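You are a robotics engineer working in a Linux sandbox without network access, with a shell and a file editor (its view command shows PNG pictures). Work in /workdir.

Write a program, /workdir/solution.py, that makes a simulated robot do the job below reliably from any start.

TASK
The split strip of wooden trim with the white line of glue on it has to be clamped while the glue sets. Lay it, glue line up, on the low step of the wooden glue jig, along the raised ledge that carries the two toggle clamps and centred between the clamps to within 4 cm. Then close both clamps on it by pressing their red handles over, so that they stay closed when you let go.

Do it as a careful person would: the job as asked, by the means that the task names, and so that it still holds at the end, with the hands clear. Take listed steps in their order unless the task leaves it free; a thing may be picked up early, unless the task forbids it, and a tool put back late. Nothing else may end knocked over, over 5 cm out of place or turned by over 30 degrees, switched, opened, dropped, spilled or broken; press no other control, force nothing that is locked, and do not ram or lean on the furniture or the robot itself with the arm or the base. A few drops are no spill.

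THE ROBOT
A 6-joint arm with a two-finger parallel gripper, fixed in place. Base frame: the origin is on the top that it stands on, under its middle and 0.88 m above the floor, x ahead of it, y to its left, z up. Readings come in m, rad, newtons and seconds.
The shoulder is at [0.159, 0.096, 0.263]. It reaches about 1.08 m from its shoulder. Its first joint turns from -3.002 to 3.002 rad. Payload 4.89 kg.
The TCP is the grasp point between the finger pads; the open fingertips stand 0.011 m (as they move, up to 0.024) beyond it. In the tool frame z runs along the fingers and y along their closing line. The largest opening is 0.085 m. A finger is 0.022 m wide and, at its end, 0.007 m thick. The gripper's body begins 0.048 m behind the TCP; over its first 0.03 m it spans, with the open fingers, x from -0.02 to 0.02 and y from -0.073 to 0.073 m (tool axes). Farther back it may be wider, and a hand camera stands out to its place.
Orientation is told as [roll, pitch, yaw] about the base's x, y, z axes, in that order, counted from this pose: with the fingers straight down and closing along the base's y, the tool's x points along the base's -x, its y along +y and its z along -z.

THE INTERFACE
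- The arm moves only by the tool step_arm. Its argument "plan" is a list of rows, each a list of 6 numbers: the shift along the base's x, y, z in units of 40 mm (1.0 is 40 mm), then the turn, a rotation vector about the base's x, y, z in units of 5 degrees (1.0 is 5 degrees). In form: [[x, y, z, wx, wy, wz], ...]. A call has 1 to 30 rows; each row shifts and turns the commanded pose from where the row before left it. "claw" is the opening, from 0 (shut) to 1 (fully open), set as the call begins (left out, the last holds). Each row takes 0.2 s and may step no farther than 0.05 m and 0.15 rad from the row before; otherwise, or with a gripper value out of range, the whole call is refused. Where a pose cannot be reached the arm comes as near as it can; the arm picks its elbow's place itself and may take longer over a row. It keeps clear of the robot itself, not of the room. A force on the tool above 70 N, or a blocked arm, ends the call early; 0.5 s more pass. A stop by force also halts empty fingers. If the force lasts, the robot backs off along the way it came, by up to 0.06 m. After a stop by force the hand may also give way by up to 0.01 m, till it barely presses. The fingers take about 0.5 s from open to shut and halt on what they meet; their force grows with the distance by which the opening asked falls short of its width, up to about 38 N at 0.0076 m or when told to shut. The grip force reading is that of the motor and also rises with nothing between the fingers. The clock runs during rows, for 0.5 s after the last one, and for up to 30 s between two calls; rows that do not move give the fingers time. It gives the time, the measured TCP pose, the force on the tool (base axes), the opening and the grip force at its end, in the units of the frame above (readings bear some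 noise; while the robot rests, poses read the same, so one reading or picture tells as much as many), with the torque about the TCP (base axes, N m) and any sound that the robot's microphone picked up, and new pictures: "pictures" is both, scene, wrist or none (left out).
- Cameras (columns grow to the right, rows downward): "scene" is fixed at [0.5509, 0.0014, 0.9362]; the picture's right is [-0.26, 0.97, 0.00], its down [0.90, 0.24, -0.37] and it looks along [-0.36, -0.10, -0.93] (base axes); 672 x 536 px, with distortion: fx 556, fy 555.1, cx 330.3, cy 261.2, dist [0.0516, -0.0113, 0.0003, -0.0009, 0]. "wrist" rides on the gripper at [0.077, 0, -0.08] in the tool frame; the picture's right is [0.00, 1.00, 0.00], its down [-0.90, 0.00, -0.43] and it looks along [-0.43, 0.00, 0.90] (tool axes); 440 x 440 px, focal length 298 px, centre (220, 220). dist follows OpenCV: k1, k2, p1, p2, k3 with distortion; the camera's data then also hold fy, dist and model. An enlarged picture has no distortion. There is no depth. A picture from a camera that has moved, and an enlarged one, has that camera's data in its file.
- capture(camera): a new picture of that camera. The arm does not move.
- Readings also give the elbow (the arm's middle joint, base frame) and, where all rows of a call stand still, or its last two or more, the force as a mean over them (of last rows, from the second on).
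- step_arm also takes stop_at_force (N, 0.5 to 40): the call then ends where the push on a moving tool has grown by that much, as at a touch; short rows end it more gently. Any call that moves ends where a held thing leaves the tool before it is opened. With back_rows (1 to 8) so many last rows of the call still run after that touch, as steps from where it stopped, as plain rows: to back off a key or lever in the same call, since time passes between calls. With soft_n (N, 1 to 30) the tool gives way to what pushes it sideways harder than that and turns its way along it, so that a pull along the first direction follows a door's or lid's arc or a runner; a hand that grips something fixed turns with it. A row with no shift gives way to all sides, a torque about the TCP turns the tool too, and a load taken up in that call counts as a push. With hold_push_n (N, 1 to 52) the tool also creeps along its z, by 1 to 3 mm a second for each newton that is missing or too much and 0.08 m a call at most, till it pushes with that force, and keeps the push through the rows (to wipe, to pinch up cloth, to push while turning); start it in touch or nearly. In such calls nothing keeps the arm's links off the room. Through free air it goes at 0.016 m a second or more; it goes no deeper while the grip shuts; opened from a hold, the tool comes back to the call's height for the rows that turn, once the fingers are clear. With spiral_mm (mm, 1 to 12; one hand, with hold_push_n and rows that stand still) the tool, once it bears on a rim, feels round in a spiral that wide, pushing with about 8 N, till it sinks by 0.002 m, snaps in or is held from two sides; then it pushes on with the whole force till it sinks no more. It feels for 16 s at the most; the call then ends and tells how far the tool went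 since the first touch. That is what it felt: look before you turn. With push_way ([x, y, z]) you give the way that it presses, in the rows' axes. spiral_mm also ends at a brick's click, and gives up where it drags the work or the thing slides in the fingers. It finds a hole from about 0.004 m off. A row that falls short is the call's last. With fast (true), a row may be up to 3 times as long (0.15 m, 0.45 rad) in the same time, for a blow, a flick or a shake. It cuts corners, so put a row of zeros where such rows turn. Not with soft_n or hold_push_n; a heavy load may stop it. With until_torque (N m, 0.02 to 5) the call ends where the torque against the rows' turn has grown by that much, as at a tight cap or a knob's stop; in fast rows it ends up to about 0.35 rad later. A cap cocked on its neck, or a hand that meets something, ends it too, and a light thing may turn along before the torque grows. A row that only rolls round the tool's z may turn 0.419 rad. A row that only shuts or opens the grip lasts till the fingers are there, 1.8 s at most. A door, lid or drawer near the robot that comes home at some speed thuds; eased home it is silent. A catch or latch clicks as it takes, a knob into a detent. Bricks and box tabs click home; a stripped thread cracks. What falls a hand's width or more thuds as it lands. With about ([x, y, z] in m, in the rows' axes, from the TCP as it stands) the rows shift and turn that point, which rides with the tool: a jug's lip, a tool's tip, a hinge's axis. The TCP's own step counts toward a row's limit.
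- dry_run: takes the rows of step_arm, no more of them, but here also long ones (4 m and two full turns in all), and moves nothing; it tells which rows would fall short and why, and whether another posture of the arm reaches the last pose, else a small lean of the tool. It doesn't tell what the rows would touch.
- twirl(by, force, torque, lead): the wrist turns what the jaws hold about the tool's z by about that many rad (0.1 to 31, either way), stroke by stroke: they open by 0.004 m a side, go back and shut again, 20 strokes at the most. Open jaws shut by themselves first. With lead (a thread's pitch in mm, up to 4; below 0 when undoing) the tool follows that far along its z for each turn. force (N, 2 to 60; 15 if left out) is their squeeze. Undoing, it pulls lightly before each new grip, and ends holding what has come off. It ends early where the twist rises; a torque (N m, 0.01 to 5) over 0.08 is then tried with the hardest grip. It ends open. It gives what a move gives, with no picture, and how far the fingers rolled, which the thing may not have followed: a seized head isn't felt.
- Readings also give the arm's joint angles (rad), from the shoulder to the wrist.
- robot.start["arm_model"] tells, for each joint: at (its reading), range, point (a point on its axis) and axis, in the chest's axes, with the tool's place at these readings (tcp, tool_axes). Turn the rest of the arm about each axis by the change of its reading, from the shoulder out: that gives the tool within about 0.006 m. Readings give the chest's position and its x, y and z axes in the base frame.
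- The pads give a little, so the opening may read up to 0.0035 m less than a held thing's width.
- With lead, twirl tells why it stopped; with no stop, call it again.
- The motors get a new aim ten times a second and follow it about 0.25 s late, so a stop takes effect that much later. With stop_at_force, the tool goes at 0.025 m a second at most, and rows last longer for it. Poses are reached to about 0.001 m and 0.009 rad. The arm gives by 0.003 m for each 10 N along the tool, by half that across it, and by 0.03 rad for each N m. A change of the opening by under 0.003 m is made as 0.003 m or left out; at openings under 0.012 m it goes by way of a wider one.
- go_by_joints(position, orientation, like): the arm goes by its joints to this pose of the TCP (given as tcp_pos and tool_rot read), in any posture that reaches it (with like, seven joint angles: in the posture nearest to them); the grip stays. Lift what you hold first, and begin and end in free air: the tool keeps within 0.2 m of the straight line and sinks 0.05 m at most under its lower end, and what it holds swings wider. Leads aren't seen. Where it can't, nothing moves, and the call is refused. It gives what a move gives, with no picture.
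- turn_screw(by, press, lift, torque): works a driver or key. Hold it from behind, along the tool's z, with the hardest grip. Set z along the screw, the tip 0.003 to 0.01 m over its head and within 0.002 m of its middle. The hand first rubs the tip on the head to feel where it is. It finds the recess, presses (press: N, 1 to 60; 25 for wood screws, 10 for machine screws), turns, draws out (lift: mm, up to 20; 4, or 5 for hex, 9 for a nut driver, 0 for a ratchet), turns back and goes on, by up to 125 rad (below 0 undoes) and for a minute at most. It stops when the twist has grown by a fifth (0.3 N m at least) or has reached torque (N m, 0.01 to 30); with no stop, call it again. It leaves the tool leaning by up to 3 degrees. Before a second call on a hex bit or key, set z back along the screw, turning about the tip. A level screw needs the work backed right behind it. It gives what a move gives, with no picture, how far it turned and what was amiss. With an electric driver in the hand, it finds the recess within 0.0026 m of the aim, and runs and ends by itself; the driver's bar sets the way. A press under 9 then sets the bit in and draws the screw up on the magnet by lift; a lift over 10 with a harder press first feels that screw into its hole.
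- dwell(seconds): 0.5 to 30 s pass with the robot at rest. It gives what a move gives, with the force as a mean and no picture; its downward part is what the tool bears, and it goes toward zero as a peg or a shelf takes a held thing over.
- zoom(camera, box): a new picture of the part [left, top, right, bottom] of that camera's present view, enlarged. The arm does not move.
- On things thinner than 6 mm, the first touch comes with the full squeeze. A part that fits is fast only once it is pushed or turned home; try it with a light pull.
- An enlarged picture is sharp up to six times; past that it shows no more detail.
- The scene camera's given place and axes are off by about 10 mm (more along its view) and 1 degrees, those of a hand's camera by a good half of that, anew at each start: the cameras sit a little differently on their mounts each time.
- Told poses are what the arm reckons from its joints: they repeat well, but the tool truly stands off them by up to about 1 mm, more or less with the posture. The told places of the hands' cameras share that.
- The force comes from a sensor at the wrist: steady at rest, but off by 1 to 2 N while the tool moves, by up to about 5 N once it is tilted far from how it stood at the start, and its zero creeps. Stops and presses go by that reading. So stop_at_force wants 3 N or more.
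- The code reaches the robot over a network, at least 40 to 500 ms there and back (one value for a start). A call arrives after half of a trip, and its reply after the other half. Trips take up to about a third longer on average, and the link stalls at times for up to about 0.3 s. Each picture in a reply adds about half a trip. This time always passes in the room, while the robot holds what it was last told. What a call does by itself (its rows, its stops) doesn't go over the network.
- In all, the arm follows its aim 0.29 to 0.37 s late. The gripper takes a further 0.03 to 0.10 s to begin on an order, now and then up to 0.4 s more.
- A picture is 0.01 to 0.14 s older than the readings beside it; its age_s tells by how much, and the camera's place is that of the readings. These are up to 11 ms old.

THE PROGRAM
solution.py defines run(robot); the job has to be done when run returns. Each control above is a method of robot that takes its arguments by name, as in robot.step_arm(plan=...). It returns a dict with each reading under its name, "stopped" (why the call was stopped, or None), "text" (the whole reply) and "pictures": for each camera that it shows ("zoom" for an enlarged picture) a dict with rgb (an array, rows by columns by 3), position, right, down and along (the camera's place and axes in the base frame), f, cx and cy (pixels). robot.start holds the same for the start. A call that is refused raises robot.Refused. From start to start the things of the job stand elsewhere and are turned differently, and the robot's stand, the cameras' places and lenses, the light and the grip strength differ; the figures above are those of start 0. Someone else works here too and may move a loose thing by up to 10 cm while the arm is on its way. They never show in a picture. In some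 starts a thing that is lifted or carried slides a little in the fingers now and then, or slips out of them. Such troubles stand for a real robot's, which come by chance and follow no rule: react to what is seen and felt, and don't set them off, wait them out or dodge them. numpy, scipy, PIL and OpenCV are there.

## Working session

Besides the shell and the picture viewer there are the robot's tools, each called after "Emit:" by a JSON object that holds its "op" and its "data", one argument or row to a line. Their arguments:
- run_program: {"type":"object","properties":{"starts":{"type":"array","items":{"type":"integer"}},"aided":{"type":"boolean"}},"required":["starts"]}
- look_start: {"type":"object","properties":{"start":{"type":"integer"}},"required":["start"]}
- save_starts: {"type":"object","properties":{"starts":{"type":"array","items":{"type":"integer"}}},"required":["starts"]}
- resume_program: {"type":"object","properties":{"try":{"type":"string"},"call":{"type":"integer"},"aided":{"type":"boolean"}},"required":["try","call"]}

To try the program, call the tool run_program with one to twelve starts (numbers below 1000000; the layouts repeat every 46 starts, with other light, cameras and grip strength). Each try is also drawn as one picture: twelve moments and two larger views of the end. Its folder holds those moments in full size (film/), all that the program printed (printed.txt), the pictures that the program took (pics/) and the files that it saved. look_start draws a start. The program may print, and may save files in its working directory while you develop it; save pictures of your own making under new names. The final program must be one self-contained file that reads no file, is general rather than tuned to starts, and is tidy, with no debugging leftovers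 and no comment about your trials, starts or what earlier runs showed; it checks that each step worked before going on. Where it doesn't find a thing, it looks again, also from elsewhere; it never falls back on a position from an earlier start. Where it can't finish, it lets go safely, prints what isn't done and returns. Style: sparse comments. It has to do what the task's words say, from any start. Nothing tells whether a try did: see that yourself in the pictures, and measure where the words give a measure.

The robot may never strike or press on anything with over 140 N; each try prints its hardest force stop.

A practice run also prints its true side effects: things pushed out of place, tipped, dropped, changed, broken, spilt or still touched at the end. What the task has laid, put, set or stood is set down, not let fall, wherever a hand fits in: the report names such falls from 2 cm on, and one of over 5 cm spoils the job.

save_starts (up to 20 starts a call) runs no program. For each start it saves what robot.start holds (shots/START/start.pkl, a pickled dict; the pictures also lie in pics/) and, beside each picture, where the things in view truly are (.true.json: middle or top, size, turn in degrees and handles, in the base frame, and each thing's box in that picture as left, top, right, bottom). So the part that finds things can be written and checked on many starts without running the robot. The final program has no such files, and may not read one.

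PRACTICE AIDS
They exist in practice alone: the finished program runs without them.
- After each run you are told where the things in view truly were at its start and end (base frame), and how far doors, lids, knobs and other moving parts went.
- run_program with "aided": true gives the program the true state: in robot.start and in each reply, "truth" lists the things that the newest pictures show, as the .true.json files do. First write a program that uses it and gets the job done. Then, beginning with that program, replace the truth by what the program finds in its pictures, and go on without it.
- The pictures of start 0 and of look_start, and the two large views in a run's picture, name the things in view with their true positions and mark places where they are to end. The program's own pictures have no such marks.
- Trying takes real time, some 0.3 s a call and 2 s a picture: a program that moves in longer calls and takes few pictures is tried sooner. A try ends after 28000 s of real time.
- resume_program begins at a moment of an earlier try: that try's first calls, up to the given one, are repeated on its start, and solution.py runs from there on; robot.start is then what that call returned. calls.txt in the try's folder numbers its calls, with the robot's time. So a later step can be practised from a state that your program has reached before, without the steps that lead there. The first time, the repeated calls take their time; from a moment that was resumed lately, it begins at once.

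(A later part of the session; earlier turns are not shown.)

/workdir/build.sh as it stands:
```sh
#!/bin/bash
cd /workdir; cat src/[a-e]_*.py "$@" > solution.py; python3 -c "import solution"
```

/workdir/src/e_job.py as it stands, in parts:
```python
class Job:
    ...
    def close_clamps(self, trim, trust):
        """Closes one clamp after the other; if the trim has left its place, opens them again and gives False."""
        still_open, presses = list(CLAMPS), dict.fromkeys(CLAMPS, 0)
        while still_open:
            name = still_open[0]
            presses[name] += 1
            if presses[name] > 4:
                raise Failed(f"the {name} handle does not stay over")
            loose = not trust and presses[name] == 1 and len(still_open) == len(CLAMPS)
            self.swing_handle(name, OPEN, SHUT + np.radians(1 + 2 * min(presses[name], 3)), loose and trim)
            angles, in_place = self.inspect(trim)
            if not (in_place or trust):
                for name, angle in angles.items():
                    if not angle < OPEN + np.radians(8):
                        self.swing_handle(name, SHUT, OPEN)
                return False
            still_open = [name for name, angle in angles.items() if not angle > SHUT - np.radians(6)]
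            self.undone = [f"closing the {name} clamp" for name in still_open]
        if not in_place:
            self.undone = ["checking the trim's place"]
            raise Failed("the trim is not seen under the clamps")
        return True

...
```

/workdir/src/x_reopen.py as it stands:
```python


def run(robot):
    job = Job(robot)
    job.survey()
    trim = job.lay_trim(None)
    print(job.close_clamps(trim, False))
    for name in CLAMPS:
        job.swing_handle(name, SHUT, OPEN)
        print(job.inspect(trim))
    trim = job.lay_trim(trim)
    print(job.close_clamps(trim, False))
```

Emit:
{"op": "run_program", "data": {
  "starts": [7,16,38],
  "aided": true
}}

```text
start 7: the program ran to its end; ended at 196 s after 123 calls; force stops 0; side effects: none; picture: runs/019_start7/film.png
truly, at the start (base frame, m): split pine trim middle [0.268, 0.07, 0.011], turned 156.0 degrees; glue jig bed top [0.43, -0.065, 0.018], turned -180.0 degrees; left toggle clamp middle [0.52, -0.187, 0.143], turned to -80.0 degrees (shut -80.0, open 0.0); right toggle clamp middle [0.34, -0.187, 0.143], turned to -80.0 degrees (shut -80.0, open 0.0); left toggle clamp rubber pad middle [0.52, -0.096, 0.128], slid to -0.0 (shut 0.0, open 0.007); left toggle clamp arm middle [0.52, -0.129, 0.107], turned to -69.4 degrees (shut -75.0, open 4.0); right toggle clamp rubber pad middle [0.34, -0.096, 0.128], slid to -0.0 (shut 0.0, open 0.007); right toggle clamp arm middle [0.34, -0.129, 0.107], turned to -69.4 degrees (shut -75.0, open 4.0)
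truly, at the end (base frame, m): split pine trim middle [0.417, -0.075, 0.029], turned 180.0 degrees; glue jig bed top [0.43, -0.065, 0.018], turned -180.0 degrees; left toggle clamp middle [0.52, -0.076, 0.121], turned to 0.0 degrees (shut -80.0, open 0.0); right toggle clamp middle [0.34, -0.076, 0.121], turned to 0.0 degrees (shut -80.0, open 0.0); left toggle clamp arm middle [0.52, -0.101, 0.066], turned to -0.0 degrees (shut -75.0, open 4.0); left toggle clamp rubber pad middle [0.52, -0.07, 0.045], slid to 0.0026 (shut 0.0, open 0.007); right toggle clamp arm middle [0.34, -0.101, 0.066], turned to -0.0 degrees (shut -75.0, open 4.0); right toggle clamp rubber pad middle [0.34, -0.07, 0.045], slid to 0.0026 (shut 0.0, open 0.007); sanding block middle [0.615, 0.05, 0.015], turned 90.0 degrees; brass hinges drawer middle [0.377, -0.022, -0.133], slid to 0.0 (shut 0.0, open 0.38)
truly, parts that move: left toggle clamp turns from -80 (shut) to 0 (open) degrees: -80 at the start, -80 to 0 on the way, 0 at the end; right toggle clamp turns from -80 (shut) to 0 (open) degrees: -80 at the start, -80 to 0 on the way, 0 at the end; left toggle clamp rubber pad slides from 0 (shut) to 7 (open) mm: -0 at the start, -0 to 2.6 on the way, 2.6 at the end; left toggle clamp arm turns from -75 (shut) to 4 (open) degrees: -69.4 at the start, -69.4 to -0 on the way, -0 at the end; right toggle clamp rubber pad slides from 0 (shut) to 7 (open) mm: -0 at the start, -0 to 2.6 on the way, 2.6 at the end; right toggle clamp arm turns from -75 (shut) to 4 (open) degrees: -69.4 at the start, -69.4 to -0 on the way, -0 at the end; brass hinges drawer slides from 0 (shut) to 380 (open) mm: 0 at the start, 0 to 0 on the way, 0 at the end
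True
({'left': np.float64(-0.3839724354387525), 'right': np.float64(0.8901179185171081)}, True)
({'left': np.float64(-0.3665191429188092), 'right': np.float64(-0.3839724354387525)}, True)
True

start 16: the program ran to its end; ended at 202 s after 133 calls; force stops 0; side effects: none; picture: runs/019_start16/film.png
truly, at the start (base frame, m): split pine trim middle [0.213, 0.245, 0.011], turned -114.0 degrees; glue jig bed top [0.35, 0.187, 0.018], turned -135.0 degrees; left toggle clamp middle [0.5, 0.165, 0.143], turned to -80.0 degrees (shut -80.0, open 0.0); right toggle clamp middle [0.373, 0.037, 0.143], turned to -80.0 degrees (shut -80.0, open 0.0); right toggle clamp arm middle [0.332, 0.078, 0.107], turned to -69.4 degrees (shut -75.0, open 4.0); right toggle clamp rubber pad middle [0.309, 0.101, 0.128], slid to -0.0 (shut 0.0, open 0.007)
truly, at the end (base frame, m): split pine trim middle [0.349, 0.172, 0.029], turned -135.0 degrees; glue jig bed top [0.35, 0.187, 0.018], turned -135.0 degrees; left toggle clamp middle [0.422, 0.243, 0.121], turned to 0.0 degrees (shut -80.0, open 0.0); right toggle clamp middle [0.294, 0.116, 0.121], turned to 0.0 degrees (shut -80.0, open 0.0); left toggle clamp arm middle [0.439, 0.226, 0.066], turned to -0.0 degrees (shut -75.0, open 4.0); left toggle clamp rubber pad middle [0.417, 0.247, 0.045], slid to 0.0026 (shut 0.0, open 0.007); right toggle clamp arm middle [0.312, 0.098, 0.066], turned to -0.0 degrees (shut -75.0, open 4.0); right toggle clamp rubber pad middle [0.29, 0.12, 0.045], slid to 0.0026 (shut 0.0, open 0.007); sanding block middle [0.368, 0.431, 0.015], turned 135.0 degrees; brass hinges drawer middle [0.282, 0.181, -0.133], slid to 0.0 (shut 0.0, open 0.38)
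truly, parts that move: left toggle clamp turns from -80 (shut) to 0 (open) degrees: -80 at the start, -80 to 0 on the way, 0 at the end; right toggle clamp turns from -80 (shut) to 0 (open) degrees: -80 at the start, -80 to 0 on the way, 0 at the end; right toggle clamp arm turns from -75 (shut) to 4 (open) degrees: -69.4 at the start, -69.4 to -0 on the way, -0 at the end; right toggle clamp rubber pad slides from 0 (shut) to 7 (open) mm: -0 at the start, -0 to 2.6 on the way, 2.6 at the end; left toggle clamp rubber pad slides from 0 (shut) to 7 (open) mm: -0 at the start, -0 to 2.6 on the way, 2.6 at the end; left toggle clamp arm turns from -75 (shut) to 4 (open) degrees: -69.4 at the start, -69.4 to -0 on the way, -0 at the end; brass hinges drawer slides from 0 (shut) to 380 (open) mm: 0 at the start, 0 to 0 on the way, 0 at the end
True
({'left': np.float64(-0.33161255787892263), 'right': np.float64(0.8988445647770797)}, True)
({'left': np.float64(-0.35779249665883756), 'right': np.float64(-0.3141592653589793)}, True)
True

start 38: the program ran to its end; ended at 207 s after 118 calls; force stops 0; side effects: none; picture: runs/019_start38/film.png
truly, at the start (base frame, m): split pine trim middle [0.393, 0.066, 0.011], turned -179.0 degrees; glue jig bed top [0.38, -0.115, 0.018], turned -180.0 degrees; left toggle clamp middle [0.47, -0.237, 0.143], turned to -80.0 degrees (shut -80.0, open 0.0); right toggle clamp middle [0.29, -0.237, 0.143], turned to -80.0 degrees (shut -80.0, open 0.0); sanding block middle [0.593, 0.02, 0.015], turned 90.0 degrees; left toggle clamp rubber pad middle [0.47, -0.147, 0.128], slid to -0.0 (shut 0.0, open 0.007); left toggle clamp arm middle [0.47, -0.179, 0.107], turned to -69.4 degrees (shut -75.0, open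 4.0)
truly, at the end (base frame, m): split pine trim middle [0.366, -0.125, 0.029], turned 180.0 degrees; glue jig bed top [0.38, -0.115, 0.018], turned -180.0 degrees; left toggle clamp middle [0.47, -0.126, 0.121], turned to 0.0 degrees (shut -80.0, open 0.0); right toggle clamp middle [0.29, -0.126, 0.121], turned to 0.0 degrees (shut -80.0, open 0.0); left toggle clamp arm middle [0.47, -0.151, 0.066], turned to -0.0 degrees (shut -75.0, open 4.0); left toggle clamp rubber pad middle [0.47, -0.12, 0.045], slid to 0.0026 (shut 0.0, open 0.007); right toggle clamp arm middle [0.29, -0.151, 0.066], turned to -0.0 degrees (shut -75.0, open 4.0); right toggle clamp rubber pad middle [0.29, -0.12, 0.045], slid to 0.0026 (shut 0.0, open 0.007); sanding block middle [0.593, 0.02, 0.015], turned 90.0 degrees
truly, parts that move: left toggle clamp turns from -80 (shut) to 0 (open) degrees: -80 at the start, -80 to 0 on the way, 0 at the end; right toggle clamp turns from -80 (shut) to 0 (open) degrees: -80 at the start, -80 to 0 on the way, 0 at the end; left toggle clamp rubber pad slides from 0 (shut) to 7 (open) mm: -0 at the start, -0 to 2.6 on the way, 2.6 at the end; left toggle clamp arm turns from -75 (shut) to 4 (open) degrees: -69.4 at the start, -69.4 to -0 on the way, -0 at the end; right toggle clamp rubber pad slides from 0 (shut) to 7 (open) mm: -0 at the start, -0 to 2.6 on the way, 2.6 at the end; right toggle clamp arm turns from -75 (shut) to 4 (open) degrees: -69.4 at the start, -69.4 to -0 on the way, -0 at the end; brass hinges drawer slides from 0 (shut) to 380 (open) mm: 0 at the start, 0 to 0 on the way, 0 at the end
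True
({'left': np.float64(-0.3490658503988659), 'right': np.float64(0.8901179185171081)}, True)
({'left': np.float64(-0.3490658503988659), 'right': np.float64(-0.3141592653589793)}, True)
True
```

```bash
cd /workdir && for s in 7 16 38; do echo == $s; cat runs/019_start$s/log.txt; done; sed -i 's/self.swing_handle(name, SHUT, OPEN)/self.swing_handle(name, SHUT, OPEN - np.radians(6))/' src/e_job.py src/x_reopen.py; ./build.sh src/x_note.py
```

```text
== 7
trim h [22.6 22.3] [-153.2  130.     0. ] [  0.    0.  -23.7] EE 215
grasp 16 0 0.005 0.062 u -0.003
  shows [0.3 0.3] [ 1. -1.] [1 0]
grip 0.0441 38.8
  shows [-1.7 -0.9] [ -6. -46.] [0 0]
down [0.0041 0.0071 0.0469] stopped in row 11: the force on the tool chan [0.2, 0.8, 2.6]
trim h [40.7 40.5] [-3.1  5.7 18. ] [0.  0.  0.1] EE 229
  shows [0.4 0.1] [-56. -55.] [0 0]
pushed None
trim h [41.  40.8] [ -3.  -11.2  18. ] [ 0.  0. -0.] EE 230
  shows [0.5 0.6] [-21.  -6.] [0 0]
swung left None [-2.4, -8.2, 11.1]
  shows [ 0.2 -0.5] [  0. -27.] [1 0]
handles {'left': np.float64(51.0), 'right': np.float64(nan)} True
handles {'left': np.float64(51.0), 'right': np.float64(-22.5)} True
swung right None [-4.6, -10.9, 11.9]
  shows [-0.5 -0.9] [-31. -26.] [0 0]
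handles {'left': np.float64(50.5), 'right': np.float64(51.0)} True
swung left None [0.3, 1.5, -0.9]
  shows [-0.7 -0.5] [-30.   1.] [0 1]
handles {'left': np.float64(-22.0), 'right': np.float64(51.0)} True
swung right None [0.4, 1.0, 0.1]
  shows [1.  0.6] [-1.  0.] [1 1]
handles {'left': np.float64(-21.0), 'right': np.float64(nan)} True
handles {'left': np.float64(-21.0), 'right': np.float64(-22.0)} True
trim h [41.2 41. ] [ -2.9 -10.3  18. ] [ 0.   0.  -0.1] EE 229
  shows [0.4 0.5] [-22.  -7.] [0 0]
swung left None [-4.6, -8.9, 12.4]
  shows [-0.3 -1. ] [ -0. -27.] [1 0]
handles {'left': np.float64(50.5), 'right': np.float64(nan)} True
handles {'left': np.float64(50.5), 'right': np.float64(-20.5)} True
swung right None [-4.6, -9.0, 13.3]
  shows [-0.8 -1. ] [-31. -26.] [0 0]
handles {'left': np.float64(50.5), 'right': np.float64(51.0)} True
== 16
trim h [22.7 22.7] [-46.9 140.9   0. ] [ 0.   0.  20.9] EE 215
grasp 8 0 0.005 0.062 u -0.003
  shows no glue
trim h [23. 23.] [ 20.6 154.3   0. ] [ 0.   0.  20.8] EE 215
trim h [23.2 23.2] [ 19.8 154.    0. ] [ 0.   0.  20.8] EE 215
grasp 8 0 0.005 0.062 u -0.003
  shows [0.2 0.4] [-7.  1.] [0 1]
grip 0.0441 34.2
  shows [-0.5 -1.1] [-36. -39.] [0 0]
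down [-0.0005  0.0067  0.0548] stopped in row 7: the force on the tool chang [-0.4, -1.0, -0.2]
trim h [41.  41.3] [-2.2  5.5 18. ] [ 0.   0.  -0.3] EE 229
  shows [-0.8 -0.8] [-53.   0.] [0 1]
pushed None
trim h [40.9 40.8] [ -1.6 -10.3  18. ] [ 0.   0.  -0.2] EE 229
  shows [0.7 0.7] [-20.  -7.] [0 0]
swung left None [2.4, -8.2, 10.0]
  shows [-0.2 -0.8] [  0. -29.] [1 0]
handles {'left': np.float64(51.0), 'right': np.float64(nan)} True
handles {'left': np.float64(51.0), 'right': np.float64(-18.0)} True
swung right None [3.6, -9.5, 12.5]
  shows [-0.6 -0.8] [-29. -28.] [0 0]
handles {'left': np.float64(51.0), 'right': np.float64(51.0)} True
swung left None [-2.7, 0.6, 1.3]
  shows [-0.7 -0.6] [-29.  -0.] [0 1]
handles {'left': np.float64(-19.0), 'right': np.float64(51.5)} True
swung right None [-2.5, 0.7, 1.8]
  shows [1.  0.6] [-0.  1.] [1 1]
handles {'left': np.float64(nan), 'right': np.float64(nan)} True
handles {'left': np.float64(-20.5), 'right': np.float64(-18.0)} True
trim h [41.3 41.3] [-2.  -9.4 18. ] [ 0.   0.  -0.3] EE 229
  shows [0.5 0.4] [-20.  -6.] [0 0]
swung left None [2.3, -11.9, 12.1]
  shows [-0.5 -1.1] [ -0. -28.] [1 0]
handles {'left': np.float64(51.0), 'right': np.float64(nan)} True
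handles {'left': np.float64(51.0), 'right': np.float64(-18.5)} True
swung right None [3.5, -10.1, 12.1]
  shows [-1.  -1.2] [-29. -28.] [0 0]
handles {'left': np.float64(51.0), 'right': np.float64(51.5)} True
== 38
trim h [22.7 22.1] [ 23.2 180.3   0. ] [0.  0.  0.9] EE 216
grasp 8 0 0.005 0.062 u -0.003
  shows [-0.1 -0.2] [ 0. -1.] [0 1]
grip 0.044 36.7
  shows [-1.9 -1.8] [-20. -38.] [0 0]
down [0.0005 0.0063 0.0455] stopped in row 12: the force on the tool chan [0.7, -0.1, 0.4]
trim h [41.2 40.9] [-3.2  5.4 18. ] [ 0.   0.  -0.3] EE 230
  shows [ 0.4 -0.1] [-53. -57.] [0 0]
pushed None
trim h [40.6 39.9] [ -3.7 -10.5  18. ] [ 0.   0.  -0.1] EE 229
  shows [1.2 1.3] [-22.  -6.] [0 0]
swung left None [-4.5, -10.2, 11.4]
  shows [ 0.1 -0.7] [ -0. -26.] [1 0]
handles {'left': np.float64(51.0), 'right': np.float64(nan)} True
handles {'left': np.float64(51.0), 'right': np.float64(-22.0)} True
swung right None [-4.3, -8.8, 12.8]
  shows [-0.4 -0.6] [-31. -25.] [0 0]
handles {'left': np.float64(51.0), 'right': np.float64(51.5)} True
swung left None [2.1, 0.3, 1.9]
  shows [-0.3 -0.3] [-31.   0.] [0 1]
handles {'left': np.float64(-20.0), 'right': np.float64(51.0)} True
swung right None [2.1, 0.1, 1.4]
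  shows [1.3 0.8] [-1.  0.] [1 1]
handles {'left': np.float64(-20.0), 'right': np.float64(nan)} True
handles {'left': np.float64(-20.0), 'right': np.float64(-18.0)} True
trim h [41.1 40.7] [-3.8 -9.5 18. ] [ 0.   0.  -0.2] EE 229
  shows [0.5 0.6] [-25.  -7.] [0 0]
swung left None [-4.6, -9.9, 11.7]
  shows [-0.1 -0.8] [ -0. -26.] [1 0]
handles {'left': np.float64(51.0), 'right': np.float64(nan)} True
handles {'left': np.float64(51.0), 'right': np.float64(-18.0)} True
swung right None [-3.0, -7.6, 10.4]
  shows [-0.7 -0.9] [-32. -26.] [0 0]
handles {'left': np.float64(51.0), 'right': np.float64(51.0)} True
```

View /workdir/runs/019_start16/film.png

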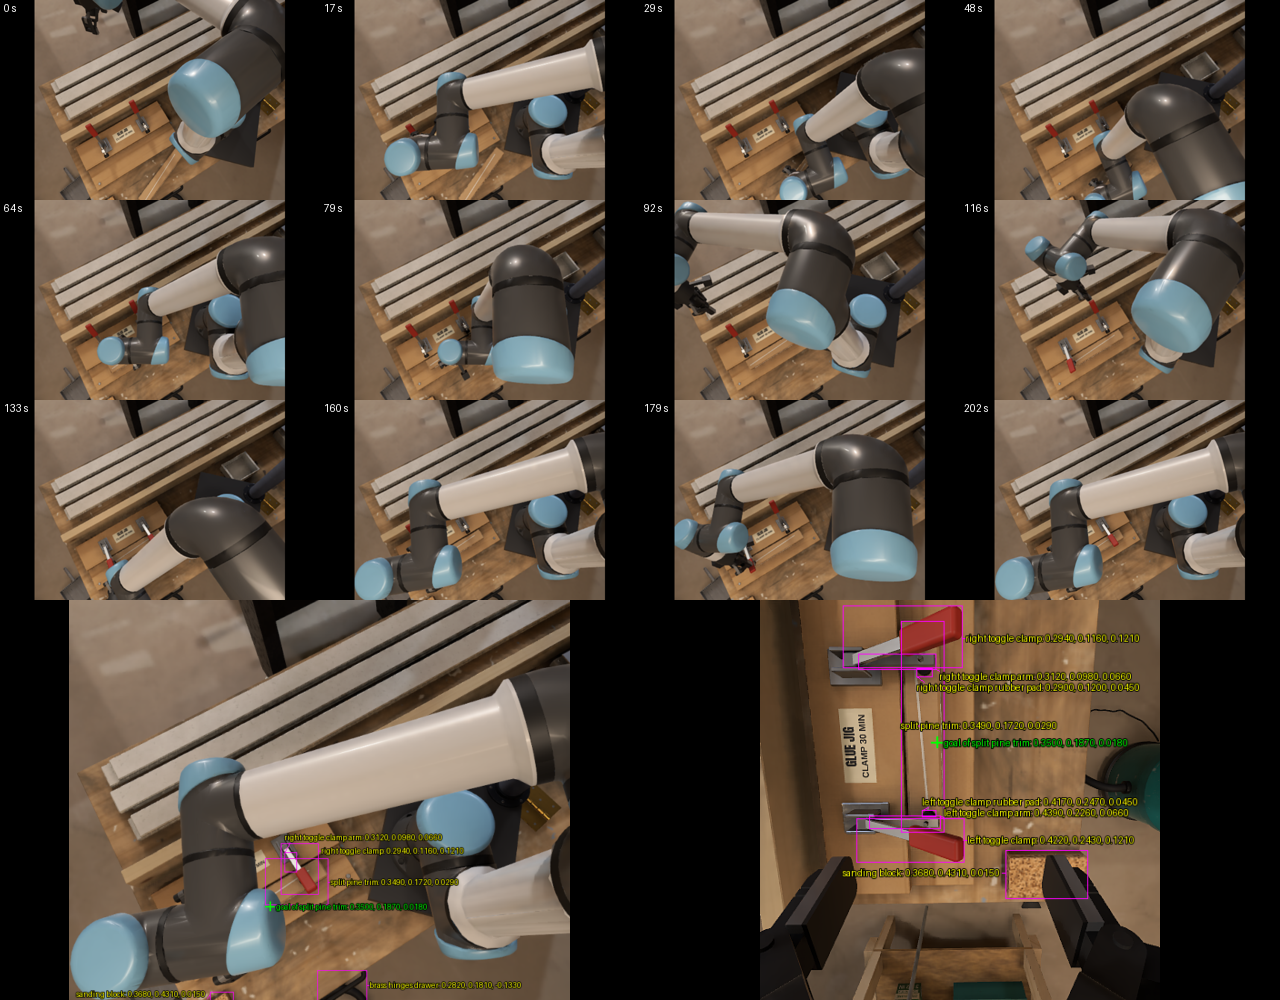

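```bash
cd /workdir && sed -i 's/self.swing_handle(name, SHUT, OPEN - np.radians(6))/self.swing_handle(name, SHUT, OPEN)/; s/if not angle < OPEN + np.radians(8):/if not angle < OPEN + np.radians(15):/' src/e_job.py src/x_reopen.py; ./build.sh src/x_note.py
```

```text
(no output)
```

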